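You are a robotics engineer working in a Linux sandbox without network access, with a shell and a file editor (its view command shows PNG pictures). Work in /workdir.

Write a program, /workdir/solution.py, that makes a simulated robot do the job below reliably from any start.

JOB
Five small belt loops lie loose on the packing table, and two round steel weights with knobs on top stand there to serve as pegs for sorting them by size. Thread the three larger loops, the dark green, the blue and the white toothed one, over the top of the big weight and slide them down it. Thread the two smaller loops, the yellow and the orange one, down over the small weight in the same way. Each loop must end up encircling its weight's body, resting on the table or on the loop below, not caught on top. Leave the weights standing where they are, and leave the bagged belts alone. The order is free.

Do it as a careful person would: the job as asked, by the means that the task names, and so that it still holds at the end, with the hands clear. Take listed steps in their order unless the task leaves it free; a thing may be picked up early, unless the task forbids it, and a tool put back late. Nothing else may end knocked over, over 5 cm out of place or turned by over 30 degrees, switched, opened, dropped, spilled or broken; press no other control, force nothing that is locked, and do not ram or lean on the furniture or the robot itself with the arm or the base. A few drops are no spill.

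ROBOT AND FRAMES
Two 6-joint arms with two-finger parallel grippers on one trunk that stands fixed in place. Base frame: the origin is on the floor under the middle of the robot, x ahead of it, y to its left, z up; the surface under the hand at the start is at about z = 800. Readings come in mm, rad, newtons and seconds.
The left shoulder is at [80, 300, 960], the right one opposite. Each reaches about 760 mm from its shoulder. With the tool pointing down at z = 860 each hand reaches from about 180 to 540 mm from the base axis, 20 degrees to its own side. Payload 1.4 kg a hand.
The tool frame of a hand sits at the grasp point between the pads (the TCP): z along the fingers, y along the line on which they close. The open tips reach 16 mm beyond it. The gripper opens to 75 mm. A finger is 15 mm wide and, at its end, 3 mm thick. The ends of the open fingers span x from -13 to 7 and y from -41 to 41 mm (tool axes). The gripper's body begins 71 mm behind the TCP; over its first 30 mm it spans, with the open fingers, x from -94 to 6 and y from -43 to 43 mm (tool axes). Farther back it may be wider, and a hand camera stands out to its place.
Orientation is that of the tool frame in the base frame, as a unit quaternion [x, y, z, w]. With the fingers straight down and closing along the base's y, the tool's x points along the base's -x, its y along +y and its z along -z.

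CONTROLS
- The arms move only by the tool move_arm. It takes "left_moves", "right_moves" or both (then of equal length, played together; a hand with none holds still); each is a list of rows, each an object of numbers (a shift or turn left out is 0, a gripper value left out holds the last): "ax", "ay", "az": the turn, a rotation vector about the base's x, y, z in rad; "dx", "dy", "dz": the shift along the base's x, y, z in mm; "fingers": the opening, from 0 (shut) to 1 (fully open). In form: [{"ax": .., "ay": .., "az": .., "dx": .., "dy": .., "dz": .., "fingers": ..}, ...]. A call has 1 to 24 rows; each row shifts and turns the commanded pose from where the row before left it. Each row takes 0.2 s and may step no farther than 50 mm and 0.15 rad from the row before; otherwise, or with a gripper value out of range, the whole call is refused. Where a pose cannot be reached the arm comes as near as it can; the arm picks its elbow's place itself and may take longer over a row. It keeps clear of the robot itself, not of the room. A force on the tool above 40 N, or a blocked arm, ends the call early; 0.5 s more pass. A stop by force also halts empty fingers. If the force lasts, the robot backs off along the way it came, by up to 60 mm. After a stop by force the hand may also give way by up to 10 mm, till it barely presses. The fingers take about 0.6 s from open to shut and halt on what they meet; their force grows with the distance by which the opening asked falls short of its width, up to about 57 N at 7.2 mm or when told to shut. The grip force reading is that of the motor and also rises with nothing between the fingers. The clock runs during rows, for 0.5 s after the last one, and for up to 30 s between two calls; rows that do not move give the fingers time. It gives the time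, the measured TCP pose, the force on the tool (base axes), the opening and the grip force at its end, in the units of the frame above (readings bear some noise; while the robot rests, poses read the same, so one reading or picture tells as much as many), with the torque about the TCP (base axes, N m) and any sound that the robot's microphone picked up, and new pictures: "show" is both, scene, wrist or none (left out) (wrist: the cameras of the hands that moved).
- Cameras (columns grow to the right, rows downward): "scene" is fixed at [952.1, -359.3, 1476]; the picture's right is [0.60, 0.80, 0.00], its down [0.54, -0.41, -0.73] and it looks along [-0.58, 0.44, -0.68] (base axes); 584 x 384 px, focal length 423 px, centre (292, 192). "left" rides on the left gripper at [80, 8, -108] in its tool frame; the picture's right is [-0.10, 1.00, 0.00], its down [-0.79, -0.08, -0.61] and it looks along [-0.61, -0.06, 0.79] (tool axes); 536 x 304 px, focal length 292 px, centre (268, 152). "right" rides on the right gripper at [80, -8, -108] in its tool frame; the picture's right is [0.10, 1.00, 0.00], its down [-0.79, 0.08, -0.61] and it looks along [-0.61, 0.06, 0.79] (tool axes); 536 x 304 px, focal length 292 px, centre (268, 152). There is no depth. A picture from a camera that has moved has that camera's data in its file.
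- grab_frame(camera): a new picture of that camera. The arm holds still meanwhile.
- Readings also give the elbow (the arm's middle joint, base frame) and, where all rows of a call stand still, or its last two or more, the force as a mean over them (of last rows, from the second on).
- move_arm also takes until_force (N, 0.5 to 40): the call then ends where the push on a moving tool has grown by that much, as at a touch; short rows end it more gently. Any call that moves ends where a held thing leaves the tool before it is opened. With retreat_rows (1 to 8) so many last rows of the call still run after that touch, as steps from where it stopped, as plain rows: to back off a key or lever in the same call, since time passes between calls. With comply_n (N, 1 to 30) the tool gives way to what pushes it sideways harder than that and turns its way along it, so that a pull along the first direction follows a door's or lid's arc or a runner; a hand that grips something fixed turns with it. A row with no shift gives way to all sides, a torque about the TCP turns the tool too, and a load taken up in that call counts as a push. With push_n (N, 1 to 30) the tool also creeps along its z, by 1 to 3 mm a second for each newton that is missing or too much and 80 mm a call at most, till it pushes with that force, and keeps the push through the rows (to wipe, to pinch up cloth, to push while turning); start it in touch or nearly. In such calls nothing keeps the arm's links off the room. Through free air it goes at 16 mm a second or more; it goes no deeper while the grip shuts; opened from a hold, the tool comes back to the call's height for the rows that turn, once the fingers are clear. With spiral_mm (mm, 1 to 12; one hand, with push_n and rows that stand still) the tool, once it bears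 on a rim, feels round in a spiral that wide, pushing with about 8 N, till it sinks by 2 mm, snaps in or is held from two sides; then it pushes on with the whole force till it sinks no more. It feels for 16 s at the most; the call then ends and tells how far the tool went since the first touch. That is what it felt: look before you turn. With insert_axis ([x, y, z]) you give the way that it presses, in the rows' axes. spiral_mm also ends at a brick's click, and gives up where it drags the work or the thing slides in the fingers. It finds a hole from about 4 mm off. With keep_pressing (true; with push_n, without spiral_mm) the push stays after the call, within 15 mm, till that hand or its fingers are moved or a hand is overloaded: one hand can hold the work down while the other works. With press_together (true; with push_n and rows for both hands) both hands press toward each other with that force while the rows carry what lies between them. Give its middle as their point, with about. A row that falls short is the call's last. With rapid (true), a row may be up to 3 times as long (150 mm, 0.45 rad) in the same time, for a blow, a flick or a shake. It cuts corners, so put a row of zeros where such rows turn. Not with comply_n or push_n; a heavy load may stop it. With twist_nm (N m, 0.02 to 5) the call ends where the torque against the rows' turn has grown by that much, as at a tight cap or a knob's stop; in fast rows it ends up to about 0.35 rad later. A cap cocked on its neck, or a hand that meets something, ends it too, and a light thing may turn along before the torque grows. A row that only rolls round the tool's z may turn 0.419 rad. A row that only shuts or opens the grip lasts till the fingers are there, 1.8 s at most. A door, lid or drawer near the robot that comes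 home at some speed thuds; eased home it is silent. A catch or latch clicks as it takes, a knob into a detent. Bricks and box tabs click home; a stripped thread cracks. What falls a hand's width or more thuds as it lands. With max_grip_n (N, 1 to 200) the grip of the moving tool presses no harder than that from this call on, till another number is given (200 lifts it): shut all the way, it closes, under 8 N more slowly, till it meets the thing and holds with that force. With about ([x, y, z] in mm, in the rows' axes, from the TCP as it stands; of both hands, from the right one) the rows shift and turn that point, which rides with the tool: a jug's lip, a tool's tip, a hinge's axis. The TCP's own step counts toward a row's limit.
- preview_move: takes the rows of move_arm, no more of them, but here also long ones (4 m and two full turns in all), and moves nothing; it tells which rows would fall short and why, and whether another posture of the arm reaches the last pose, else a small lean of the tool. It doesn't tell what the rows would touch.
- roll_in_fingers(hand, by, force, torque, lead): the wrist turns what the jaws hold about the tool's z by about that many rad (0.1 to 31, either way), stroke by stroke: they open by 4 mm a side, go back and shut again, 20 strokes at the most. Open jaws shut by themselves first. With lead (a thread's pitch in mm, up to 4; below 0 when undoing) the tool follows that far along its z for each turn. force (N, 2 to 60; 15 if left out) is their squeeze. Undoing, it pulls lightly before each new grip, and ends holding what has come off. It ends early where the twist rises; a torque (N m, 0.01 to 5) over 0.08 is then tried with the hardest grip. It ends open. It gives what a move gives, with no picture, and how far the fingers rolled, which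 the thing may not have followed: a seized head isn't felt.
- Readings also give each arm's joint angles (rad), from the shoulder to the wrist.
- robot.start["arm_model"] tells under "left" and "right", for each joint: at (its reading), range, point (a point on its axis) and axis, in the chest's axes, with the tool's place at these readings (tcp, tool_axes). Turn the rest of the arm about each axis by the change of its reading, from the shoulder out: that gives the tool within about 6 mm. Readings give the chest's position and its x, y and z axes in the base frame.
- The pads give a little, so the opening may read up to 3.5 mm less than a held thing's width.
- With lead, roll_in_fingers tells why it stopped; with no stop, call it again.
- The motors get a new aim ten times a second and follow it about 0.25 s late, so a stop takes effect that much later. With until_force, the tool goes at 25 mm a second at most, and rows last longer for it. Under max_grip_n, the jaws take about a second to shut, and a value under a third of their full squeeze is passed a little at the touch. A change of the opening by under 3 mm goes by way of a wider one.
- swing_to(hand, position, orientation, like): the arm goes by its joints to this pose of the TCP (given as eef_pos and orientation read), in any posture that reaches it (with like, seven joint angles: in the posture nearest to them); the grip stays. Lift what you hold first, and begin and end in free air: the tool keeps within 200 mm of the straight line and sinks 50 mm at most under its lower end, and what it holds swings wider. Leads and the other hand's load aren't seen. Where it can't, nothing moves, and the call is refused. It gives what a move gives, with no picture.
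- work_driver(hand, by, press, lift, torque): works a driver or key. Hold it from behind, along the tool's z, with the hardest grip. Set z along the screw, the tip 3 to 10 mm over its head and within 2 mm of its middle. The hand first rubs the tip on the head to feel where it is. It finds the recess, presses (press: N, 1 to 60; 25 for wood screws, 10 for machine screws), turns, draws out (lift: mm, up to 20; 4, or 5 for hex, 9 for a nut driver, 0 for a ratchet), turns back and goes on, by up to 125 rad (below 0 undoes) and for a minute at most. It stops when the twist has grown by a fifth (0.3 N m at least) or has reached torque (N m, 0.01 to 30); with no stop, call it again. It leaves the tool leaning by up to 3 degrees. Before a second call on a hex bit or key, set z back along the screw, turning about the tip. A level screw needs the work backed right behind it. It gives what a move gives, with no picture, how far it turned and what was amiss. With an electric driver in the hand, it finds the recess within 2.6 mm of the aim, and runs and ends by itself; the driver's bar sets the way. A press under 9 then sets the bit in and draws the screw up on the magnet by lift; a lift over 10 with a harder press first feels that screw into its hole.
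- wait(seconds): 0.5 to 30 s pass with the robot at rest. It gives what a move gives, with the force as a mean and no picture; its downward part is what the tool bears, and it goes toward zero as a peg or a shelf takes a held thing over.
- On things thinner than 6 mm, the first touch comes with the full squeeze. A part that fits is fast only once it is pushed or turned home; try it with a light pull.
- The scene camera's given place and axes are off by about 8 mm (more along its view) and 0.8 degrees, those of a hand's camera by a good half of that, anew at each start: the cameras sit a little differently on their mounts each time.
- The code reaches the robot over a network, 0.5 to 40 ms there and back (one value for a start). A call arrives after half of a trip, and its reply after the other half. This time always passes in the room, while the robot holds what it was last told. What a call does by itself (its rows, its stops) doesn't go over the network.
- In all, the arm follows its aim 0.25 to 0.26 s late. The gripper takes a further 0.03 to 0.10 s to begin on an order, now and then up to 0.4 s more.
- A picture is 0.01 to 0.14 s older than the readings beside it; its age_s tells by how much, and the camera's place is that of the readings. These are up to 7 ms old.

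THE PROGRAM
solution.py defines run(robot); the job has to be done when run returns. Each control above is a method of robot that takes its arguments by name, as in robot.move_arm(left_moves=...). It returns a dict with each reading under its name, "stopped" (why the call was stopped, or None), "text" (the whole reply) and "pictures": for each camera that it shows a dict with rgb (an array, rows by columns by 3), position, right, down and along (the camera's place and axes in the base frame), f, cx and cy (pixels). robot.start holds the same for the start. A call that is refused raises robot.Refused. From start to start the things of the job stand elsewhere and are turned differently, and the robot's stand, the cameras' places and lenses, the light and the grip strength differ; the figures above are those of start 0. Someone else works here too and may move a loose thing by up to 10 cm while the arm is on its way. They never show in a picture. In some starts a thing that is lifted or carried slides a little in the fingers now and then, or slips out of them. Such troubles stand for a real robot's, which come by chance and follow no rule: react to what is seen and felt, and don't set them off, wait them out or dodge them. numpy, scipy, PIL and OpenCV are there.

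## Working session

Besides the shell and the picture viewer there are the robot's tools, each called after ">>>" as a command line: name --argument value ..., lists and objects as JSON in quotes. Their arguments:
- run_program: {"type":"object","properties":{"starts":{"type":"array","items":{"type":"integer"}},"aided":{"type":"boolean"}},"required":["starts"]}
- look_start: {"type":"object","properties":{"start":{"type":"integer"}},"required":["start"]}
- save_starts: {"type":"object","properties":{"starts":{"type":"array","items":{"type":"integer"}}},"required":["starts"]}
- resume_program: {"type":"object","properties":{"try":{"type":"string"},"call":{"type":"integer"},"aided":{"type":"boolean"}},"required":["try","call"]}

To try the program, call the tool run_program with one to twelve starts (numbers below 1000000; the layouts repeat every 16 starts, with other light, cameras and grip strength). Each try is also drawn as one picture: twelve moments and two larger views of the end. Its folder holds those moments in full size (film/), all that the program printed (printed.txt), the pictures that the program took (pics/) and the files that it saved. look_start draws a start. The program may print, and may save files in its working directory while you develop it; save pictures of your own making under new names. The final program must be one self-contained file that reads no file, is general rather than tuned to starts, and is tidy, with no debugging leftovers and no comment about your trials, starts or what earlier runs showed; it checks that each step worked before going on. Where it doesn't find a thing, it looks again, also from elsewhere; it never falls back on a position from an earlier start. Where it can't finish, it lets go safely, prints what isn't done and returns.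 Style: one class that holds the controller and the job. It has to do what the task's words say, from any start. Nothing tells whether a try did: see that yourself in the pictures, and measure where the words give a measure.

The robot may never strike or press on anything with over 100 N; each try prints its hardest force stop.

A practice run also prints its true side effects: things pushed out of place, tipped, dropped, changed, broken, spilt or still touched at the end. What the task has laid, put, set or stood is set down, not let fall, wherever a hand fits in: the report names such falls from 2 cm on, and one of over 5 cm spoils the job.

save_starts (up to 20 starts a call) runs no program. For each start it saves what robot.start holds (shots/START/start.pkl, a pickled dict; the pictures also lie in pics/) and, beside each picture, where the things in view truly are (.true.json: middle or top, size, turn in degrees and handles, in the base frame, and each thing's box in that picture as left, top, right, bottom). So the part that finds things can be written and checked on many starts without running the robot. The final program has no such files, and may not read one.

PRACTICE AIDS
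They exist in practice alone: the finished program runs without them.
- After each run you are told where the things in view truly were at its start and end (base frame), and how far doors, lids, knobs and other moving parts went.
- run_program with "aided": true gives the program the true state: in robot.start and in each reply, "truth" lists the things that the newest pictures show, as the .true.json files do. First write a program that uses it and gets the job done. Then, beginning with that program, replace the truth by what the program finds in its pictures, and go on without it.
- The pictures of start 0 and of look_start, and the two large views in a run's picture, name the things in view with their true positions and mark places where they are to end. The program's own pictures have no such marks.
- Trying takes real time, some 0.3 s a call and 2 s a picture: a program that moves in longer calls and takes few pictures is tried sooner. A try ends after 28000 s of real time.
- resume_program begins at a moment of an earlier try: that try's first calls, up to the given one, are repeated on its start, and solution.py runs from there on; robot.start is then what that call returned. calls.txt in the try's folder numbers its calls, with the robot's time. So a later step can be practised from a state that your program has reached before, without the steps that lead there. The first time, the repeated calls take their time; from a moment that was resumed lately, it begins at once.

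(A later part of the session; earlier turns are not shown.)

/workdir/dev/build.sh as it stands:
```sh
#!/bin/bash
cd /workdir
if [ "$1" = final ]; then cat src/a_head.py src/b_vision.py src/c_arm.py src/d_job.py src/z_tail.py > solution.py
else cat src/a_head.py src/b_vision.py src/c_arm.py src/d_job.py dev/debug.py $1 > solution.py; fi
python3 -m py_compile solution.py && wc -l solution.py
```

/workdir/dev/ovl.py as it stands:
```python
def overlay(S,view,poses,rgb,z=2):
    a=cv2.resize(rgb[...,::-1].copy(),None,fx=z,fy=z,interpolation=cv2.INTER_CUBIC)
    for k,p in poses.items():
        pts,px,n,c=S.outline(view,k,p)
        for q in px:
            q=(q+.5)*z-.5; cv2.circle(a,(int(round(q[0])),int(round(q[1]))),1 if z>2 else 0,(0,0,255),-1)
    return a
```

```bash
cd /workdir; cat src/d_job.py src/z_tail.py
```

```text
    # ---------------------------------------------------------------- finding things

    def snapshot(self, hand):
        self.play(hand, [{"dx": 0.0}], show="wrist")
        return self.view(self.reading["pictures"][hand], hand)

    def scene(self):
        return self.view(self.robot.grab_frame(camera="scene")["pictures"]["scene"])

    def forget(self, name):
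        del self.place[name]
        if name in self.threaded:
            self.threaded.remove(name)

    def follow(self, view, name, slack, least=0.42):
        """Find a resting thing near its known place, and correct the hand's pose by it.

        The hand takes as much of the difference as its doubt allows, the thing the rest.
        """
        hand, known = view["hand"], self.place[name]
        if name in LOOPS and self.blocked(view["tool"], known[:3, 3]) > 0.5:
            self.anchor(view)
        doubt = self.doubt[hand] * np.array([1, 1, 0.6, 0.004, 0.004, 0])
        loose = (slack, slack, 0, 0, 0, 0.012 * slack + 0.03 if name == "green" else 1e-3)
        seen, share = self.match(view, name, known, doubt + loose)
        if share < least or self.taken(name, seen[:3, 3]):
            return False
        if name in WEIGHTS and norm(seen[:3, 3] - self.stand.get(name, np.inf)) > 42:
            if share < min(WEIGHT_FIT, least + 0.08) or self.cluttered(view, name, seen):
                return False
        if norm((seen - known)[:2, 3]) > 42:
            doubt[:2] = 0
        self.place[name] = displaced(seen, np.clip(offset(known, seen), -2.5 * doubt, 2.5 * doubt))
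        if name in WEIGHTS:
            self.place[name] = flat(self.place[name][:3, 3])
            self.stand[name] = self.place[name][:3, 3]
        correction = self.place[name] @ inv(seen)
        view["pose"], view["tool"] = correction @ view["pose"], correction @ view["tool"]
        self.fix[hand] = offset(view["tool"], self.measured(hand))
        self.doubt[hand] = max(2.0, 0.4 * self.doubt[hand]) if name in WEIGHTS else 2.0
        if self.held:
            self.place[self.held] = view["tool"] @ self.grasp
        return True

    def anchor(self, view):
        """Correct the hand's pose by the weights that its camera sees."""
        for weight in WEIGHTS:
            if weight in self.place:
                self.follow(view, weight, slack=2, least=0.42 if weight in self.stand else WEIGHT_FIT)

    def follow_held(self, view):
        """Measure how the held loop sits in the fingers."""
        name = self.held
        for shift, turn in ((5, 0.06), (10, 0.25)):
            spread = [shift] * 3 + [turn, turn, 1.5 * turn if name == "green" else 1e-3]
            seen, share = self.match(view, name, self.place[name], spread)
            if share > 0.45:
                self.place[name], self.grasp = seen, inv(view["tool"]) @ seen
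                return
        raise Setback(f"the {name} loop is not seen in the fingers")

    def follow_others(self, view, name):
        """Bring the places of the loose things around one thing up to date."""
        for other, place in self.place.items():
            near = norm(place[:2, 3] - self.place[name][:2, 3]) < 170
            loose = other not in (name, self.held, *self.threaded)
            if near and loose and self.exposure(view, other, place) > 0.5:
                spread = (15, 15, 2, 0.01, 0.01, 0.1 if other == "green" else 1e-3)
                seen, share = self.match(view, other, place, spread)
                if share > 0.55 and not self.taken(other, seen[:3, 3]):
                    self.place[other] = rigid((seen - place)[:3, 3] * (1, 1, 0)) @ place

    def guesses(self, view, name):
        """Groups of poses in which a thing may be, with their spread: level ones, then propped ones."""
        radius, oval = THINGS[name]["axes"][0], name == "green"
        yaws, turn = np.radians(np.arange(0, 180 if oval else 1, 30)), 0.3 if oval else 1e-3
        spots = ([self.stand[name]] if name in self.stand else []) + self.candidates(view, name)
        lift, lean = (8, 0.04) if view["hand"] else (4, 0.01)
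        for spot in spots:
            yield flat(spot, yaws), (14, 14, lift, lean, lean, turn)
        if view["hand"] and name in LOOPS:
            ways = np.radians(np.arange(0, 360, 60))
            leans = np.r_[[0 * UP], 0.8 * np.c_[np.cos(ways), np.sin(ways), 0 * ways]]
            turns = rigid(turn=np.outer(yaws[::2], UP))[:, None]
            for spot in spots[:3]:
                ray = view["pose"][:3, 3] - spot
                poses = rigid(spot + 0.7 * radius * ray / ray[2], leans) @ turns
                yield poses.reshape(-1, 4, 4), (14, 14, 14, 0.2, 0.2, max(turn, 0.1))

    def possible(self, name, pose):
        """Whether a thing can be there: the spot is not ruled out, and a loop cuts into nothing solid."""
        if name in LOOPS:
            wall = apply(pose, np.vstack([self.rim(name) + UP * z for z in (2, LOOPS[name]["height"])]))
            weights = [weight for weight in WEIGHTS if weight in self.place]
            if self.clearance(wall, weights) < -5 or wall[:, 2].min() < TABLE - 7:
                return False
        return not self.ruled_out(name, pose[:3, 3])

    def propped(self, name, pose):
        """Whether a loop seems to be off the table, and there is something that could hold it there."""
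        if tilt(pose) < 0.17 and pose[2, 3] < TABLE + 10:
            return False
        beneath = apply(pose, self.rim(name)) * (1, 1, 0) + (TABLE + 3) * UP
        others = [other for other in self.place if other != name]
        return self.clearance(beneath, others) < 5 or not set(WEIGHTS) <= set(others)

    def discover(self, view, name):
        """Look for a thing all over the table and note its place; tells whether it was found."""
        if view["hand"] and name in LOOPS:
            self.anchor(view)
        best, share = None, 0.45 if name in LOOPS else WEIGHT_FIT
        for poses, spread in self.guesses(view, name):
            for pose, fit in (self.match(view, name, pose, spread) for pose in poses):
                if fit <= share or name in WEIGHTS and self.cluttered(view, name, pose):
                    continue
                if name in WEIGHTS or not view["hand"] or not self.propped(name, pose):
                    pose = flat(pose[:3, 3], heading(pose))
                if self.possible(name, pose) and self.exposure(view, name, pose) > 0.3:
                    best, share = pose, fit
            if share > SURE_FIT:
                break
        if best is not None:
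            self.place[name] = best
        if name in WEIGHTS and share > SURE_FIT:
            self.stand[name] = best[:3, 3]
        return best is not None

    def blocked(self, tools, spot):
        """How much, from 0 to 1, a weight stands between a spot and the camera at these tool poses."""
        target = flat(spot, height=10)[:3, 3]
        sight = target + np.linspace(0, 1, 25)[:, None] * (apply(tools, EYE[None]) - target)
        weights = [weight for weight in WEIGHTS
                   if weight in self.place and norm((self.place[weight][:3, 3] - target)[:2]) > 40]
        return ramp(self.clearance(sight, weights), 25, -15)

    def vantage(self, hand, spot, lift=0.0):
        """The most upright pose from which the hand's camera has a clear view of a spot."""
        lean, twist = lattice(LEANS, (0, -0.3, 0.3, -0.6, 0.6)).T
        back = 30 + (80 + 1.4 * lift) * np.sin(lean) + 0.5 * lift
        aside = (45 + 65 * np.sin(lean)) * (np.sign(self.grasp[1, 3]) if hand == self.holder else 0)
        over = flat(spot, self.bearing(hand, spot) + twist, TRAVEL - TABLE + lift)
        poses = over @ rigid(np.c_[-back, aside, 0 * back]) @ leaning(lean) @ rigid(-TIP)
        cost = self.solve(hand, displaced(poses, -self.fix[hand]), 0.1)[1] + 10 * lean
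        cost += 15 * np.abs(twist) + 60 * self.blocked(poses, spot)
        if hand == self.holder:
            cost -= 60 * (poses @ self.grasp)[:, 2, 2] + 10 * lean
        return poses[cost.argmin()]

    def inspect(self, hand, name):
        """Take the hand's camera to a thing, and after it if it has been moved."""
        for lift, least in ((0, 0.55), (40, 0.5), (0, 0.42)):
            sought = self.place[name]
            self.travel(hand, self.vantage(hand, sought[:3, 3], lift), None if self.held else OPEN)
            view = self.snapshot(hand)
            if self.held:
                self.follow_held(view)
            if self.follow(view, name, 8, least):
                self.follow_others(view, name)
                return view
            if not self.discover(view, name):
                self.discover(self.scene(), name)
            self.doubt[hand] = max(self.doubt[hand], 10.0)
        self.refuted[name].append(sought)
        if self.ruled_out(name, self.place[name][:3, 3]):
            self.forget(name)
        raise Setback(f"the {name} {'loop' if name in LOOPS else 'weight'} is not where it was")

    def survey(self, names):
        """Find those of the things whose place is unknown: in the scene, else with the hands."""
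        spots = [(spot, 20) for spot in self.stand.values()]
        spots += [(np.array([x, y]), 90) for y in (100, -100, 300, -300) for x in (450, 640)]
        for spot, lift in [(None, 0)] + spots:
            if all(name in self.place for name in names):
                return
            if spot is None:
                for hand in HANDS:
                    self.park(hand)
                view = self.scene()
            else:
                hand = nearer(spot)
                self.travel(hand, self.vantage(hand, spot, lift), OPEN)
                view = self.snapshot(hand)
            for name in THINGS:
                if name not in self.place:
                    self.discover(view, name)
        if not all(name in self.place for name in names):
            self.refuted = {name: [] for name in THINGS}
            raise Setback("not found: " + ", ".join(name for name in names if name not in self.place))

    # ---------------------------------------------------------------- planning

    def clearance(self, points, names):
        """Least distance from each set of points to these things."""
        return np.min([self.distance(name, apply(inv(self.place[name]), points)).min(axis=-1)
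                       for name in names] + [np.full(points.shape[:-2], 100.0)], axis=0)

    def effort(self, hand, poses, spot, ignored, rise):
        """Cost of working on a spot at tool poses, and that much above them: reach, lean, room and view."""
        twist = np.abs((heading(poses) - self.bearing(hand, poses[..., :3, 3]) + np.pi) % (2 * np.pi) - np.pi)
        cost, fair = np.full(twist.shape, NEVER), twist < 1.45
        poses, higher = poses[fair], rigid(UP * rise) @ poses[fair]
        angles, miss = self.solve(hand, displaced(higher, -self.fix[hand]), 0.1)
        points = apply(poses, np.r_[self.hull(GAPE), self.hull(GAPE / 4, whole=False)])
        room = self.clearance(points, [name for name in self.place if name not in ignored])
        cost[fair] = (np.degrees(tilt(poses)) + 15 * twist[fair] ** 2 + 80 * self.blocked(higher, spot) ** 2
                      + 30 * ramp(angles[:, 2], 1.05, 0.5) + 25 * miss + 0.7 * np.maximum(12 - room, 0) ** 2
                      + NEVER * ((miss > 4) | (room < -1) | (points[..., 2].min(axis=1) < TABLE - 4)))
        return cost

    @staticmethod
    def pinches(name):
        """Tool poses that pinch a loop's wall, in its frame, by lean, side and way round it."""
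        loop, normal = LOOPS[name], np.radians(np.arange(0, 360, 10))
        a, b = np.subtract(loop["axes"], loop["wall"] / 2 + loop["sag"])
        wall = np.c_[a * a * np.cos(normal), b * b * np.sin(normal), 0 * normal]
        wall /= np.hypot(a * np.cos(normal), b * np.sin(normal))[:, None]
        tools = leaning(LEANS)
        tools[:, 0, 3] = -tools[:, 0, :3] @ PAD
        tools[:, 2, 3] = loop["height"] - DEPTH - tools[:, 2, :3] @ TIP
        sides = rigid(wall, np.multiply.outer([normal - np.pi / 2, normal + np.pi / 2], UP))
        return sides @ tools[:, None, None]

    def drop_effort(self, hand, name, spot, pinches):
        """Loop poses at a spot, or on its weight if that is None, and their cost with each pinch."""
        ignored, rise, height, yaws = [name], 20, 0, np.radians(np.arange(0, 360, 10))
        if spot is None:
            weight = LOOPS[name]["weight"]
            ignored += [weight, *self.threaded]
            spot, height, rise = self.place[weight][:3, 3], 12, WEIGHTS[weight]["height"] - 4
        poses = flat(spot, yaws, height)
        return poses, self.effort(hand, poses @ pinches[..., None, :, :], spot, ignored, rise)

    def choose(self, name, spot=None):
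        """The hand and pinch that best take a loop to a spot, or else onto its weight.

        Also gives the cost, less what the goal would cost with the best grip for it.
        """
        place, pinches, options, picks, drops = self.place[name], self.pinches(name), [], [], []
        # The oval loop has room for a finger beside the knob only near its ends.
        beside_knob = np.abs(np.degrees(np.arcsin(np.abs(pinches[..., 1, 1]).round(6))) - 30)
        unfit = 0.3 * beside_knob + NEVER * (beside_knob > 16) if name == "green" and spot is None else 0
        shunned = sum(40 * ramp(norm(offset(place @ pinches, pose) * SCALE, axis=-1), 40, 10)
                      for pose in self.missed)
        shunned += NEVER * (tilt(place @ pinches) > 1)    # the arm would come too near the table
        for hand in HANDS:
            pick = self.effort(hand, place @ pinches, place[:3, 3], [name], 20) + shunned
            drop = self.drop_effort(hand, name, spot, pinches[:, :, 0])[1].min(axis=-1)
            total = pick + drop[..., None] + unfit + 20 * (self.parked == {hand})
            options.append((total.min(), hand, pinches.reshape(-1, 4, 4)[total.argmin()]))
            picks.append(pick.min())
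            drops.append(drop.min())
        cost, hand, pinch = min(options, key=lambda option: option[0])
        if min(picks) >= NEVER or min(drops) >= NEVER:
            raise Setback(f"the {name} loop or its goal is out of reach")
        return hand, pinch, NEVER if cost >= NEVER else cost - 2 * max(min(drops), 25)

    def plan(self, name, aside):
        """Hand and pinch for a loop, and whether it first has to be set aside for a better grip."""
        if not aside:
            hand, pinch, excess = self.choose(name)
            if excess < (50 if name == "green" and not self.moves[name] else NEVER):
                return hand, pinch, False
        hand, pinch, excess = self.choose(name, self.free_spot(name))
        if excess >= NEVER or self.moves[name] > 4:
            raise Setback(f"there is no way to move the {name} loop")
        return hand, pinch, True

    def free_spot(self, name):
        """A bare spot of the table, away from everything, on the loop's way to its weight."""
        spots = lattice(np.arange(400, 580, 15.0), np.arange(-280, 281, 15.0), [TABLE + 3])
        discs = spots[:, None] + np.concatenate([self.rim("blue") * size for size in (0.1, 0.6, 1.25)])
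        view = self.scene()
        contrast = cv2.morphologyEx(view["image"].mean(axis=2), cv2.MORPH_GRADIENT, np.ones((7, 7)))
        empty = sample(self.bare(view) * ramp(contrast, 0.16, 0.08), self.project(view, discs))
        cost = 400 * ramp(empty.mean(axis=1), 0.97, 0.6)
        lost = [(weight, place) for weight in WEIGHTS if weight not in self.place
                for place in self.refuted[weight]]
        for other, place in [*self.place.items(), *lost]:
            if other != name:
                gap = norm(spots[:, :2] - place[:2, 3], axis=1) - LOOPS[name]["axes"][0]
                gap -= THINGS[other]["axes"][0] + 30 * (other in WEIGHTS)
                cost += 0.5 * np.maximum(30 - gap, 0) ** 2
        middle = np.mean([self.place[each][1, 3] for each in (name, LOOPS[name]["weight"])
                          if each in self.place])
        return spots[(cost + 0.3 * norm(spots[:, :2] - (450, middle), axis=1)).argmin()]

    def rest_height(self, name):
        """Height at which a loop comes to rest on its weight."""
        weight = LOOPS[name]["weight"]
        if not self.passes(name):
            return WEIGHTS[weight]["shoulder"]
        return sum(LOOPS[other]["height"] for other in self.threaded
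                   if other != name and LOOPS[other]["weight"] == weight and self.passes(other))

    @staticmethod
    def passes(name):
        """Whether the loop's hole is wide enough for its weight's body."""
        loop = LOOPS[name]
        return loop["axes"][1] - loop["wall"] > WEIGHTS[loop["weight"]]["axes"][0]

    def descent(self, hand):
        """Stages for the held loop from over the knob down to the release.

        Each is a pose in the weight's frame and the room there is to either side. Lower
        down, the loop shifts toward the fingers to leave the inner one room.
        """
        name, weight, pinch = self.held, LOOPS[self.held]["weight"], inv(self.grasp)
        poses, cost = self.drop_effort(hand, name, None, pinch)
        if cost.min() >= NEVER:
            self.attempts = 0
            raise Setback(f"the {weight} weight is out of reach with this grip")
        turn = rigid(turn=heading(poses[cost.argmin()]) * UP)
        fingers = apply(turn @ pinch, self.hull(2.0, whole=False))
        hole = apply(turn, self.rim(name, LOOPS[name]["wall"] + LOOPS[name]["sag"]))
        shifts = lattice(np.arange(-8, 8.1, 0.5), np.arange(-8, 8.1, 0.5), [0])
        widest = WEIGHTS[weight]["axes"][0] if self.passes(name) else WEIGHTS[weight]["knob"]
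        wall_room = norm((hole + shifts[:, None])[..., :2], axis=2).min(axis=1) - widest
        shifts, wall_room = shifts[wall_room > 0.5], wall_room[wall_room > 0.5]
        walls = apply(self.place[weight], apply(turn, self.rim(name)) + shifts[:, None])
        foreign = [other for other in self.place if LOOPS.get(other, {}).get("weight", other) != weight]

        def best(height, above=0.0):
            finger_room = self.distance(weight, fingers + (shifts + height * UP)[:, None]).min(axis=1)
            room = np.min([wall_room, finger_room, self.clearance(walls + height * UP, foreign)], axis=0)
            index = (room - 0.02 * norm(shifts, axis=1)).argmax()
            return rigid(shifts[index] + (height + above) * UP) @ turn, room[index]

        top, shoulder, low = WEIGHTS[weight]["height"], WEIGHTS[weight]["shoulder"], self.rest_height(name)
        if not self.passes(name):
            return [best(low, above) for above in (top + 8 - low, 8, 0)]
        heights = np.arange(low + 3, min(low + 12, shoulder - 8) + 0.1)
        release = next((height for height in heights if best(height)[1] >= 2), heights[-1])
        return [best(top + 8), best(shoulder - 4, above=9), best(release)]

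    def encircles(self, name):
        """Whether a loop lies round its weight, as low as it can go."""
        weight = LOOPS[name]["weight"]
        pose = inv(self.place[weight]) @ self.place[name]
        axis = apply(inv(pose), pose[None, 2, 3] * UP[None])[0]
        heights = apply(pose, self.rim(name))[:, 2] - WEIGHTS[weight]["shoulder"]
        low = heights.max() < -3 if self.passes(name) else np.abs(heights).max() < 9
        return low and norm(axis[:2] / LOOPS[name]["axes"]) < 1

    def obstacles(self, name):
        """The other loops that lie where this one has to go down."""
        if not self.passes(name):
            return []
        weight = self.place[LOOPS[name]["weight"]]
        return [other for other in LOOPS if other != name and other in self.place
                and not (other in self.threaded and self.passes(other))
                and norm((apply(self.place[other], self.rim(other)) - weight[:3, 3])[:, :2], axis=1).min()
                < LOOPS[name]["axes"][0] + 14]

    # ---------------------------------------------------------------- the job

    def pick(self, hand, name, pinch):
        """Pinch a loop's wall and lift it."""
        hover = rigid(UP * (DEPTH + 14)) @ pinch
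        self.missed.append(self.place[name] @ pinch)
        self.travel(hand, self.place[name] @ hover, GAPE)
        for _ in range(3):
            self.move(hand, self.place[name] @ hover, step=12.0)
            if not self.follow(self.snapshot(hand), name, slack=3):
                raise Setback(f"the {name} loop is not under the hand")
            if norm((self.place[name] @ hover - self.tool(hand))[:2, 3]) < 12:
                break
        self.settle(hand, self.place[name] @ hover, 3.0, 7.0)
        goal = self.place[name] @ pinch
        height = apply(goal, TIP[None])[0, 2] - TABLE
        if self.place[name][2, 3] < TABLE + 4:
            missing = self.move(hand, rigid(-UP * (height + 7)) @ goal, step=5.0, touching=True)
            if missing[2] < -16:
                raise Setback(f"the fingers came down on something at the {name} loop")
            goal[2, 3] = self.tool(hand)[2, 3] + height
        self.move(hand, goal, step=6.0, touching=True)
        if height > 2:
            self.settle(hand, goal, 4.0, 2.0)
        self.grip(hand, 0.0)
        if not 0.4 <= self.opening(hand) < 12:
            self.grip(hand, GAPE)
            raise Setback(f"the fingers did not close on the wall of the {name} loop")
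        self.missed.pop()
        self.held, self.holder, self.grasp = name, hand, inv(pinch)
        if name in self.threaded:
            self.threaded.remove(name)
        self.rise(hand)
        self.follow_held(self.snapshot(hand))

    def let_go(self, hand, height):
        """Leave the held loop to rest at that height; if it clings to a finger, brush it off."""
        name, self.held, self.holder = self.held, None, None
        self.place[name] = flat(self.place[name][:3, 3], heading(self.place[name]), height)
        above = rigid(UP * (DEPTH + 4)) @ self.tool(hand)
        self.grip(hand, self.opening(hand) + EASE)
        for sway in (0, 6, -6, 9, -9):
            self.move(hand, rigid(sway * self.place[name][:3, 1]) @ above, step=4.0, touching=True)
            carried = self.tool(hand) @ self.grasp
            seen, share = self.match(self.snapshot(hand), name, carried, (3, 3, 3, 0.05, 0.05, 0.05))
            if share < 0.45 or seen[2, 3] < carried[2, 3] - 5:
                break
        self.rise(hand)

    def set_aside(self, spot):
        """Set the held loop down on the table, turned so that its ends are easy to pinch."""
        hand, name = self.holder, self.held
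        poses, cost = self.drop_effort(hand, name, spot, inv(self.grasp))
        if name == "green":
            cost += 80 * np.cos(heading(poses) - self.bearing(hand, spot)) ** 2
        goal = poses[cost.argmin()]
        self.travel(hand, goal @ inv(self.grasp))
        self.move(hand, rigid(UP * 15) @ goal @ inv(self.grasp), step=12.0)
        self.move(hand, rigid(UP * -7) @ goal @ inv(self.grasp), step=6.0, touching=True)
        self.moves[name] += 1
        self.let_go(hand, 0.0)

    def enter(self, hand, goal):
        """Lower the held loop past the top of its weight; tells whether it went in.

        Friction alone may keep the tool short of its goal, but then it follows a further step.
        """
        lead = self.lead[hand]
        missing = self.move(hand, goal, step=6.0)[2]
        if missing > -7 or self.move(hand, rigid(-6 * UP) @ goal, step=6.0, touching=True)[2] > missing - 3:
            return True
        self.lead[hand] = lead
        return False

    def lower(self, hand, stages):
        """Lower the held loop stage by stage, looking at each; tells whether it got down."""
        name, weight = self.held, LOOPS[self.held]["weight"]
        aim = AIMS[self.catches[name] % len(AIMS)] * np.cross(self.tool(hand)[:3, 1], UP)

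        def goal(stage, sink=0.0):
            return rigid(aim - sink * UP) @ self.place[weight] @ stage @ inv(self.grasp)

        for index, (stage, room) in enumerate(stages):
            last = index == len(stages) - 1
            if index == 0:
                self.move(hand, goal(stage), step=10.0)
            elif last:
                self.move(hand, goal(stage, 0 if self.passes(name) else 4), step=6.0, touching=True)
            elif not self.enter(hand, goal(stage)):
                self.catches[name] += 1
                return False
            for _ in range(4):
                view = self.snapshot(hand)
                self.follow_held(view)
                if not self.follow(view, weight, slack=0.5 if index else 2):
                    raise Setback(f"the {weight} weight is not under the loop")
                if last:
                    fall = self.place[name][2, 3] - TABLE - self.rest_height(name)
                    return self.encircles(name) and (fall < 18 or not self.attempts)
                error = norm((goal(stage) - self.tool(hand))[:2, 3])
                self.settle(hand, goal(stage), max(1.3, 0.35 * room), 5.0)
                if error < max(3, 0.8 * room):
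                    break

    def thread(self):
        """Lower the held loop over its weight, let go and look at the result."""
        hand, name, weight = self.holder, self.held, LOOPS[self.held]["weight"]
        self.inspect(hand, weight)
        if self.obstacles(name):
            self.attempts = 0
            raise Setback(f"another loop lies against the {weight} weight")
        stages = self.descent(hand)
        self.travel(hand, self.place[weight] @ stages[0][0] @ inv(self.grasp))
        if not self.lower(hand, stages):
            raise Setback(f"the {name} loop caught on the {weight} weight")
        if self.passes(name):
            outward = rigid((0, -np.sign(self.grasp[1, 3]) * 0.6 * EASE, 0))    # room for the inner finger
            self.move(hand, self.tool(hand) @ outward, touching=True)
        self.let_go(hand, self.rest_height(name))
        self.threaded.append(name)
        self.verify(hand, name)

    def verify(self, hand, name):
        """Look whether a loop that was put on its weight lies round it, and those below still do."""
        weight = LOOPS[name]["weight"]
        view = self.inspect(hand, weight)
        spread = (4, 4, 4, 0.08, 0.08, 0.1 if name == "green" else 1e-3)
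        self.place[name], share = self.match(view, name, self.place[name], spread)
        unseen = share < 0.35 or self.taken(name, self.place[name][:3, 3])
        astray = [other for other in self.threaded if LOOPS[other]["weight"] == weight
                  and (other == name and unseen or not self.encircles(other))]
        for other in astray:
            self.forget(other)
        if astray:
            raise Setback(f"not round the {weight} weight: " + ", ".join(astray))

    def fetch(self, name):
        """Pick up a loop, or first one that lies in its way."""
        weight = LOOPS[name]["weight"]
        self.survey([name, weight])
        if self.setbacks[name] and weight not in self.stand:
            self.inspect(nearer(self.place[weight][:3, 3]), weight)
        obstacles, aside = self.obstacles(name), False
        if obstacles:
            name = obstacles[0]
            aside = not (self.passes(name) and LOOPS[name]["weight"] in self.place) or self.obstacles(name)
        goal = self.place.get(LOOPS[name]["weight"], self.place[name])
        self.inspect(nearer((2 * self.place[name] + goal)[:3, 3]), name)
        if not aside and self.encircles(name):
            self.threaded.append(name)
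            return
        hand, pinch, aside = self.plan(name, aside)
        if hand in self.parked:
            self.inspect(hand, name)
        self.attempts = 0 if aside else 3
        self.pick(hand, name, pinch)

    def advance(self, name):
        """Do the next thing that brings a loop nearer to its weight."""
        if not self.held:
            self.fetch(name)
        elif self.attempts and LOOPS[name]["weight"] in self.place:
            self.attempts -= 1
            self.thread()
        else:
            self.set_aside(self.free_spot(name))

    def report(self):
        for name, loop in LOOPS.items():
            if name not in self.threaded:
                print(f"Not done: the {name} loop is not on the {loop['weight']} weight.")
            elif self.passes(name):
                print(f"Done: the {name} loop lies round the body of the {loop['weight']} weight.")
            else:
                print(f"Not done in full: the {name} loop lies round the neck of the {loop['weight']} "
                      "weight, on its shoulder. Its hole is narrower than the body.")

    def attempt(self, step, argument):
        """Take a step, and tell whether it went without a setback."""
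        try:
            step(argument)
        except (Setback, self.robot.Refused) as setback:
            print(f"Setback: {setback}.")
            return False
        return True

    def run(self):
        for hand, picture in self.start["pictures"].items():
            if hand in HANDS:
                self.view(picture, hand)
        for _ in range(STEPS):
            waiting = [name for name in LOOPS if name not in self.threaded and self.setbacks[name] < PATIENCE]
            if not (self.held or waiting):
                break
            name = self.held or waiting[0]
            self.setbacks[name] += not self.attempt(self.advance, name)
        self.attempts = 0
        for _ in range(3):
            if self.held:
                self.attempt(self.advance, self.held)
        for hand in 2 * list(HANDS):
            self.attempt(self.park, hand)
        self.report()


def run(robot):
    LoopSorter(robot).run()
```

```bash
cd /workdir; dev/build.sh final; cp solution.py dev/solution_057.py; grep -n "open(\|pickle\|truth\|debug" solution.py
```

```text
1177 solution.py
```

>>> run_program --starts '[512,513,514,515,516,517,518,519,520,521,522,523]'

```text
start 512: the program ran to its end; ended at 240 s after 156 calls; force stops 0; side effects: none; picture: runs/057_start512/film.png
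truly, at the start (base frame, mm): 60 mm flat belt middle [412.0, 70.0, 806.0], turned -34.0 degrees; check weight middle [592.0, 124.0, 819.0], turned -86.0 degrees; 54 mm flat belt middle [496.0, 207.0, 804.0], turned 77.0 degrees; 90 mm timing belt middle [438.0, -44.0, 808.0], turned 93.0 degrees; check weight middle [528.0, 51.0, 833.0], turned 10.0 degrees; 90 mm flat belt middle [429.0, -193.0, 808.0], turned -157.0 degrees; green belt middle [611.0, -147.0, 806.0], turned 49.0 degrees; packing list middle [790.0, 280.0, 800.0], its own corners [[736.0, 163.0, 800.0], [918.0, 268.0, 801.0], [844.0, 397.0, 800.0], [662.0, 292.0, 800.0]], 100% lying open
truly, at the end (base frame, mm): 60 mm flat belt middle [592.0, 123.0, 814.0], turned -10.0 degrees; check weight middle [591.0, 119.0, 819.0], turned -87.0 degrees; 54 mm flat belt middle [593.0, 123.0, 804.0], turned 62.0 degrees; 90 mm timing belt middle [528.0, 55.0, 824.0], turned 100.0 degrees; check weight middle [528.0, 51.0, 833.0], turned 10.0 degrees; 90 mm flat belt middle [522.0, 53.0, 808.0], turned -142.0 degrees; green belt middle [529.0, 48.0, 850.0], turned 90.0 degrees
Done: the blue loop lies round the body of the big weight.
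Done: the white loop lies round the body of the big weight.
Done: the orange loop lies round the body of the small weight.
Done: the yellow loop lies round the body of the small weight.
Not done in full: the green loop lies round the neck of the big weight, on its shoulder. Its hole is narrower than the body.

start 513: the program ran to its end; ended at 328 s after 219 calls; force stops 0; side effects: none; picture: runs/057_start513/film.png
truly, at the start (base frame, mm): 60 mm flat belt middle [421.0, 39.0, 806.0], turned -113.0 degrees; check weight middle [570.0, 154.0, 819.0], turned 45.0 degrees; 54 mm flat belt middle [417.0, 187.0, 804.0], turned -151.0 degrees; 90 mm timing belt middle [481.0, -84.0, 808.0], turned 81.0 degrees; check weight middle [575.0, 0.0, 833.0], turned -15.0 degrees; 90 mm flat belt middle [454.0, -203.0, 808.0], turned 110.0 degrees; green belt middle [699.0, -123.0, 806.0], turned 17.0 degrees; packing list middle [790.0, 280.0, 800.0], its own corners [[736.0, 163.0, 800.0], [918.0, 268.0, 801.0], [844.0, 397.0, 800.0], [662.0, 292.0, 800.0]], 100% lying open
truly, at the end (base frame, mm): 60 mm flat belt middle [568.0, 152.0, 814.0], turned -92.0 degrees; check weight middle [571.0, 157.0, 819.0], turned 45.0 degrees; 54 mm flat belt middle [571.0, 154.0, 804.0], turned -135.0 degrees; 90 mm timing belt middle [575.0, -6.0, 824.0], turned 81.0 degrees; check weight middle [575.0, 0.0, 833.0], turned -15.0 degrees; 90 mm flat belt middle [573.0, -8.0, 808.0], turned 132.0 degrees; green belt middle [573.0, -1.0, 850.0], turned -49.0 degrees
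Setback: the green loop caught on the big weight.
Done: the blue loop lies round the body of the big weight.
Done: the white loop lies round the body of the big weight.
Done: the orange loop lies round the body of the small weight.
Done: the yellow loop lies round the body of the small weight.
Not done in full: the green loop lies round the neck of the big weight, on its shoulder. Its hole is narrower than the body.

start 514: the program ran to its end; ended at 235 s after 153 calls; force stops 0; side effects: none; picture: runs/057_start514/film.png
truly, at the start (base frame, mm): 60 mm flat belt middle [427.0, 34.0, 806.0], turned 92.0 degrees; check weight middle [504.0, 163.0, 819.0], turned -102.0 degrees; 54 mm flat belt middle [396.0, 230.0, 804.0], turned -111.0 degrees; 90 mm timing belt middle [444.0, -66.0, 808.0], turned 154.0 degrees; check weight middle [565.0, -44.0, 833.0], turned -178.0 degrees; 90 mm flat belt middle [414.0, -203.0, 808.0], turned -35.0 degrees; green belt middle [566.0, -146.0, 806.0], turned 33.0 degrees; packing list middle [790.0, 280.0, 800.0], its own corners [[736.0, 163.0, 800.0], [918.0, 268.0, 801.0], [844.0, 397.0, 800.0], [662.0, 292.0, 800.0]], 100% lying open
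truly, at the end (base frame, mm): 60 mm flat belt middle [501.0, 164.0, 814.0], turned 131.0 degrees; check weight middle [502.0, 159.0, 819.0], turned -102.0 degrees; 54 mm flat belt middle [504.0, 162.0, 804.0], turned -84.0 degrees; 90 mm timing belt middle [560.0, -42.0, 824.0], turned 159.0 degrees; check weight middle [565.0, -44.0, 833.0], turned -178.0 degrees; 90 mm flat belt middle [562.0, -50.0, 808.0], turned -51.0 degrees; green belt middle [566.0, -47.0, 850.0], turned 77.0 degrees
Done: the blue loop lies round the body of the big weight.
Done: the white loop lies round the body of the big weight.
Done: the orange loop lies round the body of the small weight.
Done: the yellow loop lies round the body of the small weight.
Not done in full: the green loop lies round the neck of the big weight, on its shoulder. Its hole is narrower than the body.

start 515: the program ran to its end; ended at 232 s after 160 calls; force stops 0; side effects: none; picture: runs/057_start515/film.png
truly, at the start (base frame, mm): 60 mm flat belt middle [376.0, 67.0, 806.0], turned 85.0 degrees; check weight middle [487.0, 179.0, 819.0], turned -52.0 degrees; 54 mm flat belt middle [354.0, 241.0, 804.0], turned -20.0 degrees; 90 mm timing belt middle [408.0, -72.0, 808.0], turned -27.0 degrees; check weight middle [544.0, -75.0, 833.0], turned 95.0 degrees; 90 mm flat belt middle [432.0, -201.0, 808.0], turned -35.0 degrees; green belt middle [594.0, -248.0, 806.0], turned -85.0 degrees; packing list middle [740.0, 280.0, 800.0], its own corners [[686.0, 163.0, 800.0], [868.0, 268.0, 801.0], [794.0, 397.0, 800.0], [612.0, 292.0, 800.0]], 100% lying open; bag of belts middle [701.0, -562.0, 890.0], turned 93.0 degrees
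truly, at the end (base frame, mm): 60 mm flat belt middle [484.0, 178.0, 814.0], turned 91.0 degrees; check weight middle [488.0, 183.0, 819.0], turned -51.0 degrees; 54 mm flat belt middle [487.0, 181.0, 804.0], turned -17.0 degrees; 90 mm timing belt middle [542.0, -81.0, 824.0], turned -52.0 degrees; check weight middle [544.0, -75.0, 833.0], turned 95.0 degrees; 90 mm flat belt middle [542.0, -82.0, 808.0], turned -52.0 degrees; green belt middle [546.0, -77.0, 850.0], turned -55.0 degrees
Done: the blue loop lies round the body of the big weight.
Done: the white loop lies round the body of the big weight.
Done: the orange loop lies round the body of the small weight.
Done: the yellow loop lies round the body of the small weight.
Not done in full: the green loop lies round the neck of the big weight, on its shoulder. Its hole is narrower than the body.

start 516: the program ran to its end; ended at 243 s after 156 calls; force stops 0; side effects: none; picture: runs/057_start516/film.png
truly, at the start (base frame, mm): 60 mm flat belt middle [391.0, 122.0, 806.0], turned -33.0 degrees; check weight middle [575.0, 204.0, 819.0], turned -29.0 degrees; 54 mm flat belt middle [449.0, 365.0, 804.0], turned -152.0 degrees; 90 mm timing belt middle [422.0, 14.0, 808.0], turned -71.0 degrees; check weight middle [553.0, 99.0, 833.0], turned 131.0 degrees; 90 mm flat belt middle [418.0, -128.0, 808.0], turned -91.0 degrees; green belt middle [624.0, -116.0, 806.0], turned -7.0 degrees; bag of belts middle [751.0, -512.0, 890.0], turned 93.0 degrees
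truly, at the end (base frame, mm): 60 mm flat belt middle [572.0, 203.0, 814.0], turned -8.0 degrees; check weight middle [575.0, 198.0, 819.0], turned -30.0 degrees; 54 mm flat belt middle [576.0, 201.0, 804.0], turned -174.0 degrees; 90 mm timing belt middle [547.0, 97.0, 824.0], turned -62.0 degrees; check weight middle [553.0, 99.0, 833.0], turned 131.0 degrees; 90 mm flat belt middle [550.0, 106.0, 808.0], turned -68.0 degrees; green belt middle [553.0, 101.0, 850.0], turned 1.0 degrees
Done: the blue loop lies round the body of the big weight.
Done: the white loop lies round the body of the big weight.
Done: the orange loop lies round the body of the small weight.
Done: the yellow loop lies round the body of the small weight.
Not done in full: the green loop lies round the neck of the big weight, on its shoulder. Its hole is narrower than the body.

start 517: the program ran to its end; ended at 236 s after 157 calls; force stops 0; side effects: none; picture: runs/057_start517/film.png
truly, at the start (base frame, mm): 60 mm flat belt middle [463.0, 91.0, 806.0], turned 177.0 degrees; check weight middle [564.0, 226.0, 819.0], turned -21.0 degrees; 54 mm flat belt middle [498.0, 348.0, 804.0], turned -107.0 degrees; 90 mm timing belt middle [446.0, -28.0, 808.0], turned 41.0 degrees; check weight middle [567.0, 16.0, 833.0], turned -90.0 degrees; 90 mm flat belt middle [470.0, -159.0, 808.0], turned 30.0 degrees; green belt middle [630.0, -181.0, 806.0], turned -83.0 degrees
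truly, at the end (base frame, mm): 60 mm flat belt middle [567.0, 233.0, 814.0], turned -152.0 degrees; check weight middle [565.0, 228.0, 819.0], turned -22.0 degrees; 54 mm flat belt middle [564.0, 226.0, 804.0], turned -143.0 degrees; 90 mm timing belt middle [572.0, 13.0, 824.0], turned 28.0 degrees; check weight middle [567.0, 16.0, 833.0], turned -90.0 degrees; 90 mm flat belt middle [560.0, 17.0, 808.0], turned 48.0 degrees; green belt middle [567.0, 15.0, 850.0], turned -43.0 degrees
Done: the blue loop lies round the body of the big weight.
Done: the white loop lies round the body of the big weight.
Done: the orange loop lies round the body of the small weight.
Done: the yellow loop lies round the body of the small weight.
Not done in full: the green loop lies round the neck of the big weight, on its shoulder. Its hole is narrower than the body.

start 518: the program ran to its end; ended at 246 s after 163 calls; force stops 0; side effects: none; picture: runs/057_start518/film.png
truly, at the start (base frame, mm): 60 mm flat belt middle [447.0, 7.0, 806.0], turned -78.0 degrees; check weight middle [631.0, 130.0, 819.0], turned 3.0 degrees; 54 mm flat belt middle [465.0, 171.0, 804.0], turned 45.0 degrees; 90 mm timing belt middle [466.0, -126.0, 808.0], turned 8.0 degrees; check weight middle [609.0, -88.0, 833.0], turned 73.0 degrees; 90 mm flat belt middle [425.0, -241.0, 808.0], turned 71.0 degrees; green belt middle [617.0, -242.0, 806.0], turned 80.0 degrees
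truly, at the end (base frame, mm): 60 mm flat belt middle [628.0, 136.0, 814.0], turned -68.0 degrees; check weight middle [632.0, 130.0, 819.0], turned 3.0 degrees; 54 mm flat belt middle [630.0, 134.0, 804.0], turned 63.0 degrees; 90 mm timing belt middle [603.0, -86.0, 824.0], turned 9.0 degrees; check weight middle [609.0, -88.0, 833.0], turned 73.0 degrees; 90 mm flat belt middle [602.0, -87.0, 808.0], turned 104.0 degrees; green belt middle [609.0, -84.0, 850.0], turned 94.0 degrees
Done: the blue loop lies round the body of the big weight.
Done: the white loop lies round the body of the big weight.
Done: the orange loop lies round the body of the small weight.
Done: the yellow loop lies round the body of the small weight.
Not done in full: the green loop lies round the neck of the big weight, on its shoulder. Its hole is narrower than the body.

start 519: the program ran to its end; ended at 1422 s after 746 calls; force stops 0; side effects: none; picture: runs/057_start519/film.png
truly, at the start (base frame, mm): 60 mm flat belt middle [383.0, 90.0, 806.0], turned -113.0 degrees; check weight middle [466.0, 110.0, 819.0], turned 90.0 degrees; 54 mm flat belt middle [377.0, 322.0, 804.0], turned -71.0 degrees; 90 mm timing belt middle [412.0, -68.0, 808.0], turned 127.0 degrees; check weight middle [545.0, -40.0, 833.0], turned 98.0 degrees; 90 mm flat belt middle [432.0, -205.0, 808.0], turned 87.0 degrees; green belt middle [658.0, -166.0, 806.0], turned -148.0 degrees; packing list middle [740.0, 280.0, 800.0], its own corners [[686.0, 163.0, 800.0], [868.0, 268.0, 801.0], [794.0, 397.0, 800.0], [612.0, 292.0, 800.0]], 100% lying open; bag of belts middle [701.0, -562.0, 890.0], turned 93.0 degrees
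truly, at the end (base frame, mm): 60 mm flat belt middle [383.0, 90.0, 806.0], turned -113.0 degrees; check weight middle [466.0, 110.0, 819.0], turned 90.0 degrees; 54 mm flat belt middle [450.0, -277.0, 804.0], turned -108.0 degrees; 90 mm timing belt middle [539.0, -37.0, 824.0], turned 131.0 degrees; check weight middle [545.0, -40.0, 833.0], turned 99.0 degrees; 90 mm flat belt middle [544.0, -46.0, 808.0], turned 82.0 degrees; green belt middle [545.0, -44.0, 850.0], turned -101.0 degrees
Setback: the small weight is not where it was.
Setback: not found: small.
Setback: the small weight is not where it was.
Setback: not found: small.
Setback: not found: small.
Setback: the small weight is not where it was.
Setback: not found: small.
Setback: not found: small.
Setback: not found: small.
Setback: not found: small.
Setback: not found: small.
Setback: not found: small.
Setback: not found: small.
Setback: not found: small.
Setback: not found: small.
Setback: not found: small.
Setback: not found: small.
Setback: not found: small.
Setback: not found: small.
Setback: not found: small.
Setback: not found: small.
Setback: not found: small.
Setback: not found: small.
Setback: not found: small.
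Done: the blue loop lies round the body of the big weight.
Done: the white loop lies round the body of the big weight.
Not done: the orange loop is not on the small weight.
Not done: the yellow loop is not on the small weight.
Not done in full: the green loop lies round the neck of the big weight, on its shoulder. Its hole is narrower than the body.

start 520: the program ran to its end; ended at 245 s after 165 calls; force stops 0; side effects: none; picture: runs/057_start520/film.png
truly, at the start (base frame, mm): 60 mm flat belt middle [355.0, 78.0, 806.0], turned -78.0 degrees; check weight middle [449.0, 201.0, 819.0], turned 158.0 degrees; 54 mm flat belt middle [350.0, 309.0, 804.0], turned 123.0 degrees; 90 mm timing belt middle [326.0, -44.0, 808.0], turned 122.0 degrees; check weight middle [466.0, -48.0, 833.0], turned -63.0 degrees; 90 mm flat belt middle [400.0, -160.0, 808.0], turned 90.0 degrees; green belt middle [541.0, -226.0, 806.0], turned 143.0 degrees; packing list middle [740.0, 330.0, 800.0], its own corners [[686.0, 213.0, 800.0], [868.0, 318.0, 801.0], [794.0, 447.0, 800.0], [612.0, 342.0, 800.0]], 100% lying open; bag of belts middle [701.0, -512.0, 890.0], turned 93.0 degrees
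truly, at the end (base frame, mm): 60 mm flat belt middle [443.0, 192.0, 814.0], turned -73.0 degrees; check weight middle [448.0, 197.0, 819.0], turned 160.0 degrees; 54 mm flat belt middle [450.0, 200.0, 804.0], turned 113.0 degrees; 90 mm timing belt middle [463.0, -50.0, 824.0], turned 157.0 degrees; check weight middle [467.0, -48.0, 833.0], turned -63.0 degrees; 90 mm flat belt middle [461.0, -47.0, 808.0], turned 147.0 degrees; green belt middle [462.0, -50.0, 850.0], turned -176.0 degrees
Done: the blue loop lies round the body of the big weight.
Done: the white loop lies round the body of the big weight.
Done: the orange loop lies round the body of the small weight.
Done: the yellow loop lies round the body of the small weight.
Not done in full: the green loop lies round the neck of the big weight, on its shoulder. Its hole is narrower than the body.

start 521: the program ran to its end; ended at 247 s after 158 calls; force stops 0; side effects: none; picture: runs/057_start521/film.png
truly, at the start (base frame, mm): 60 mm flat belt middle [581.0, 111.0, 806.0], turned -148.0 degrees; check weight middle [605.0, 237.0, 819.0], turned -44.0 degrees; 54 mm flat belt middle [469.0, 342.0, 804.0], turned -47.0 degrees; 90 mm timing belt middle [499.0, 4.0, 808.0], turned 164.0 degrees; check weight middle [606.0, -30.0, 833.0], turned 74.0 degrees; 90 mm flat belt middle [459.0, -124.0, 808.0], turned 170.0 degrees; green belt middle [698.0, -137.0, 806.0], turned -115.0 degrees
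truly, at the end (base frame, mm): 60 mm flat belt middle [606.0, 238.0, 814.0], turned -121.0 degrees; check weight middle [606.0, 234.0, 819.0], turned -40.0 degrees; 54 mm flat belt middle [606.0, 238.0, 804.0], turned -50.0 degrees; 90 mm timing belt middle [603.0, -24.0, 824.0], turned 161.0 degrees; check weight middle [606.0, -30.0, 833.0], turned 74.0 degrees; 90 mm flat belt middle [603.0, -36.0, 808.0], turned 166.0 degrees; green belt middle [607.0, -28.0, 850.0], turned -97.0 degrees
Done: the blue loop lies round the body of the big weight.
Done: the white loop lies round the body of the big weight.
Done: the orange loop lies round the body of the small weight.
Done: the yellow loop lies round the body of the small weight.
Not done in full: the green loop lies round the neck of the big weight, on its shoulder. Its hole is narrower than the body.

start 522: the program ran to its end; ended at 249 s after 165 calls; force stops 0; side effects: none; picture: runs/057_start522/film.png
truly, at the start (base frame, mm): 60 mm flat belt middle [483.0, 44.0, 806.0], turned 32.0 degrees; check weight middle [590.0, 176.0, 819.0], turned -81.0 degrees; 54 mm flat belt middle [417.0, 225.0, 804.0], turned -140.0 degrees; 90 mm timing belt middle [490.0, -70.0, 808.0], turned -83.0 degrees; check weight middle [581.0, -89.0, 833.0], turned 178.0 degrees; 90 mm flat belt middle [501.0, -193.0, 808.0], turned -29.0 degrees; green belt middle [670.0, -154.0, 806.0], turned -6.0 degrees; packing list middle [790.0, 280.0, 800.0], its own corners [[736.0, 163.0, 800.0], [918.0, 268.0, 801.0], [844.0, 397.0, 800.0], [662.0, 292.0, 800.0]], 100% lying open
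truly, at the end (base frame, mm): 60 mm flat belt middle [588.0, 178.0, 814.0], turned 62.0 degrees; check weight middle [590.0, 174.0, 819.0], turned -81.0 degrees; 54 mm flat belt middle [593.0, 178.0, 804.0], turned -128.0 degrees; 90 mm timing belt middle [575.0, -86.0, 808.0], turned -78.0 degrees; check weight middle [581.0, -89.0, 833.0], turned 178.0 degrees; 90 mm flat belt middle [575.0, -85.0, 824.0], turned -18.0 degrees; green belt middle [580.0, -88.0, 850.0], turned -26.0 degrees
Done: the blue loop lies round the body of the big weight.
Done: the white loop lies round the body of the big weight.
Done: the orange loop lies round the body of the small weight.
Done: the yellow loop lies round the body of the small weight.
Not done in full: the green loop lies round the neck of the big weight, on its shoulder. Its hole is narrower than the body.

start 523: the program ran to its end; ended at 244 s after 158 calls; force stops 0; side effects: none; picture: runs/057_start523/film.png
truly, at the start (base frame, mm): 60 mm flat belt middle [334.0, 149.0, 806.0], turned -54.0 degrees; check weight middle [470.0, 253.0, 819.0], turned 36.0 degrees; 54 mm flat belt middle [390.0, 338.0, 804.0], turned -66.0 degrees; 90 mm timing belt middle [343.0, -37.0, 808.0], turned -168.0 degrees; check weight middle [467.0, 68.0, 833.0], turned -40.0 degrees; 90 mm flat belt middle [384.0, -155.0, 808.0], turned 118.0 degrees; green belt middle [614.0, -95.0, 806.0], turned -160.0 degrees; packing list middle [740.0, 330.0, 800.0], its own corners [[686.0, 213.0, 800.0], [868.0, 318.0, 801.0], [794.0, 447.0, 800.0], [612.0, 342.0, 800.0]], 100% lying open; bag of belts middle [701.0, -512.0, 890.0], turned 93.0 degrees
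truly, at the end (base frame, mm): 60 mm flat belt middle [470.0, 251.0, 814.0], turned -42.0 degrees; check weight middle [470.0, 258.0, 819.0], turned 37.0 degrees; 54 mm flat belt middle [470.0, 254.0, 804.0], turned -76.0 degrees; 90 mm timing belt middle [461.0, 66.0, 824.0], turned 174.0 degrees; check weight middle [467.0, 68.0, 833.0], turned -40.0 degrees; 90 mm flat belt middle [468.0, 61.0, 808.0], turned 134.0 degrees; green belt middle [467.0, 68.0, 850.0], turned 170.0 degrees
Done: the blue loop lies round the body of the big weight.
Done: the white loop lies round the body of the big weight.
Done: the orange loop lies round the body of the small weight.
Done: the yellow loop lies round the body of the small weight.
Not done in full: the green loop lies round the neck of the big weight, on its shoulder. Its hole is narrower than the body.
```

```bash
cd /workdir; ls runs/057_start519 runs/057_start519/pics | head -60; head -150 runs/057_start519/calls.txt | cut -c1-150 | tail -100; cat dev/vw.py
```

```text
runs/057_start519:
calls.txt
film
film.png
pics
printed.txt
solution.py

runs/057_start519/pics:
000_left.json
000_left.png
000_right.json
000_right.png
000_scene.json
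000_scene.png
006_scene.json
006_scene.png
009_right.json
009_right.png
013_right.json
013_right.png
020_right.json
020_right.png
023_right.json
023_right.png
026_right.json
026_right.png
030_right.json
030_right.png
033_right.json
033_right.png
037_right.json
037_right.png
041_right.json
041_right.png
044_right.json
044_right.png
048_right.json
048_right.png
054_right.json
054_right.png
057_right.json
057_right.png
060_right.json
060_right.png
064_right.json
064_right.png
067_right.json
067_right.png
072_right.json
072_right.png
076_right.json
076_right.png
080_left.json
080_left.png
081_scene.json
081_scene.png
084_left.json
084_left.png
092_left.json
51 79.3 s move_arm
52 82.0 s move_arm
53 82.7 s move_arm
54 84.5 s move_arm
55 85.6 s move_arm
56 87.2 s move_arm
57 87.9 s move_arm
58 90.5 s move_arm
59 92.3 s move_arm
60 93.0 s move_arm
61 97.5 s move_arm
62 98.9 s move_arm
63 99.6 s move_arm
64 100.3 s grab_frame
65 102.8 s move_arm
66 104.7 s move_arm
67 105.4 s move_arm
68 106.8 s move_arm
69 108.8 s move_arm
70 109.7 s move_arm
71 110.8 s move_arm
72 113.2 s move_arm
73 113.9 s move_arm
74 114.1 s grab_frame
75 118.0 s move_arm
76 120.2 s move_arm
77 121.7 s move_arm
78 122.8 s move_arm
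79 124.4 s move_arm
80 125.1 s move_arm
81 127.3 s move_arm
82 131.7 s move_arm
83 134.4 s move_arm
84 135.2 s move_arm
85 138.1 s move_arm
86 140.1 s move_arm
87 140.8 s move_arm
88 141.9 s move_arm
89 143.9 s move_arm
90 144.9 s move_arm
91 146.0 s move_arm
92 148.3 s move_arm
93 149.1 s move_arm
94 151.8 s move_arm
95 152.5 s move_arm
96 154.7 s grab_frame
97 156.2 s move_arm
98 156.9 s move_arm
99 159.3 s grab_frame
100 160.8 s move_arm
101 161.5 s move_arm
102 163.6 s grab_frame
103 164.2 s grab_frame
104 165.8 s move_arm
105 167.9 s move_arm
106 169.5 s move_arm
107 171.0 s move_arm
108 172.4 s move_arm
109 173.1 s move_arm
110 175.5 s move_arm
111 177.6 s move_arm
112 177.6 s grab_frame
113 183.4 s move_arm
114 184.2 s move_arm
115 187.8 s move_arm
116 188.6 s move_arm
117 192.7 s move_arm
118 195.4 s move_arm
119 196.1 s move_arm
120 198.1 s move_arm
121 198.8 s move_arm
122 202.0 s move_arm
123 204.8 s move_arm
124 205.5 s move_arm
125 207.5 s move_arm
126 208.3 s move_arm
127 211.4 s move_arm
128 213.0 s move_arm
129 213.7 s move_arm
130 215.8 s move_arm
131 216.5 s move_arm
132 219.1 s move_arm
133 220.6 s move_arm
134 221.4 s move_arm
135 224.4 s move_arm
136 225.2 s move_arm
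137 228.6 s move_arm
138 228.7 s grab_frame
139 231.3 s move_arm
140 232.0 s move_arm
141 234.4 s move_arm
142 236.3 s move_arm
143 237.1 s move_arm
144 239.2 s move_arm
145 240.1 s move_arm
146 241.2 s move_arm
147 243.6 s move_arm
148 244.3 s move_arm
149 247.1 s move_arm
150 247.8 s move_arm
import sys,pickle
sys.path.insert(0,'.'); exec(''.join(open('src/%s.py'%n).read() for n in ('a_head','b_vision'))+open('dev/ovl.py').read())
V=pickle.load(open(glob_dir+'/views.pkl','rb')) if 0 else None
import glob
d=sorted(glob.glob('runs/%s'%sys.argv[1].replace(':','_start') if ':' in sys.argv[1] else 'runs/%s*'%sys.argv[1]))[0]; V=pickle.load(open(d+'/views.pkl','rb')); ims=[]
z=2 if len(sys.argv)<=4 else 1.4
for n in sys.argv[2:]:
    e=V[int(n)-1]; S=LoopSorter.__new__(LoopSorter); S.align=lambda v:0; S.opening=lambda h:e['opening']; S.tool=S.measured=lambda h:np.eye(4)
    v=S.view(e['pic'],e['hand']); a=cv2.resize(e['pic']['rgb'][...,::-1].copy(),None,fx=z,fy=z,interpolation=cv2.INTER_CUBIC)
    best={}
    for m in e['matches']:
        if m['name'] not in best or m['share']>best[m['name']]['share']: best[m['name']]=m
    for m in best.values():
        v['pose']=m['cam']; v['tool']=m['tool']; S.place=m['place']
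        for q in S.outline(v,m['name'],m['pose'])[1]:
            q=(q+.5)*z-.5; cv2.circle(a,(int(round(q[0])),int(round(q[1]))),1,(0,0,255) if m['share']>.42 else (255,0,255),-1)
    cv2.putText(a,'v'+n+' '+' '.join('%s %.2f'%(k,m['share']) for k,m in best.items()),(4,a.shape[0]-8),0,.5,(0,255,255),1); ims.append(a)
H=max(a.shape[0] for a in ims); W=max(a.shape[1] for a in ims)
ims=[np.pad(a,((0,H-a.shape[0]),(0,W-a.shape[1]),(0,0))) for a in ims]
c=1 if z==2 else 2
while len(ims)%c: ims.append(ims[0]*0)
cv2.imwrite('view/s.png',np.vstack([np.hstack(ims[i:i+c]) for i in range(0,len(ims),c)]))
```

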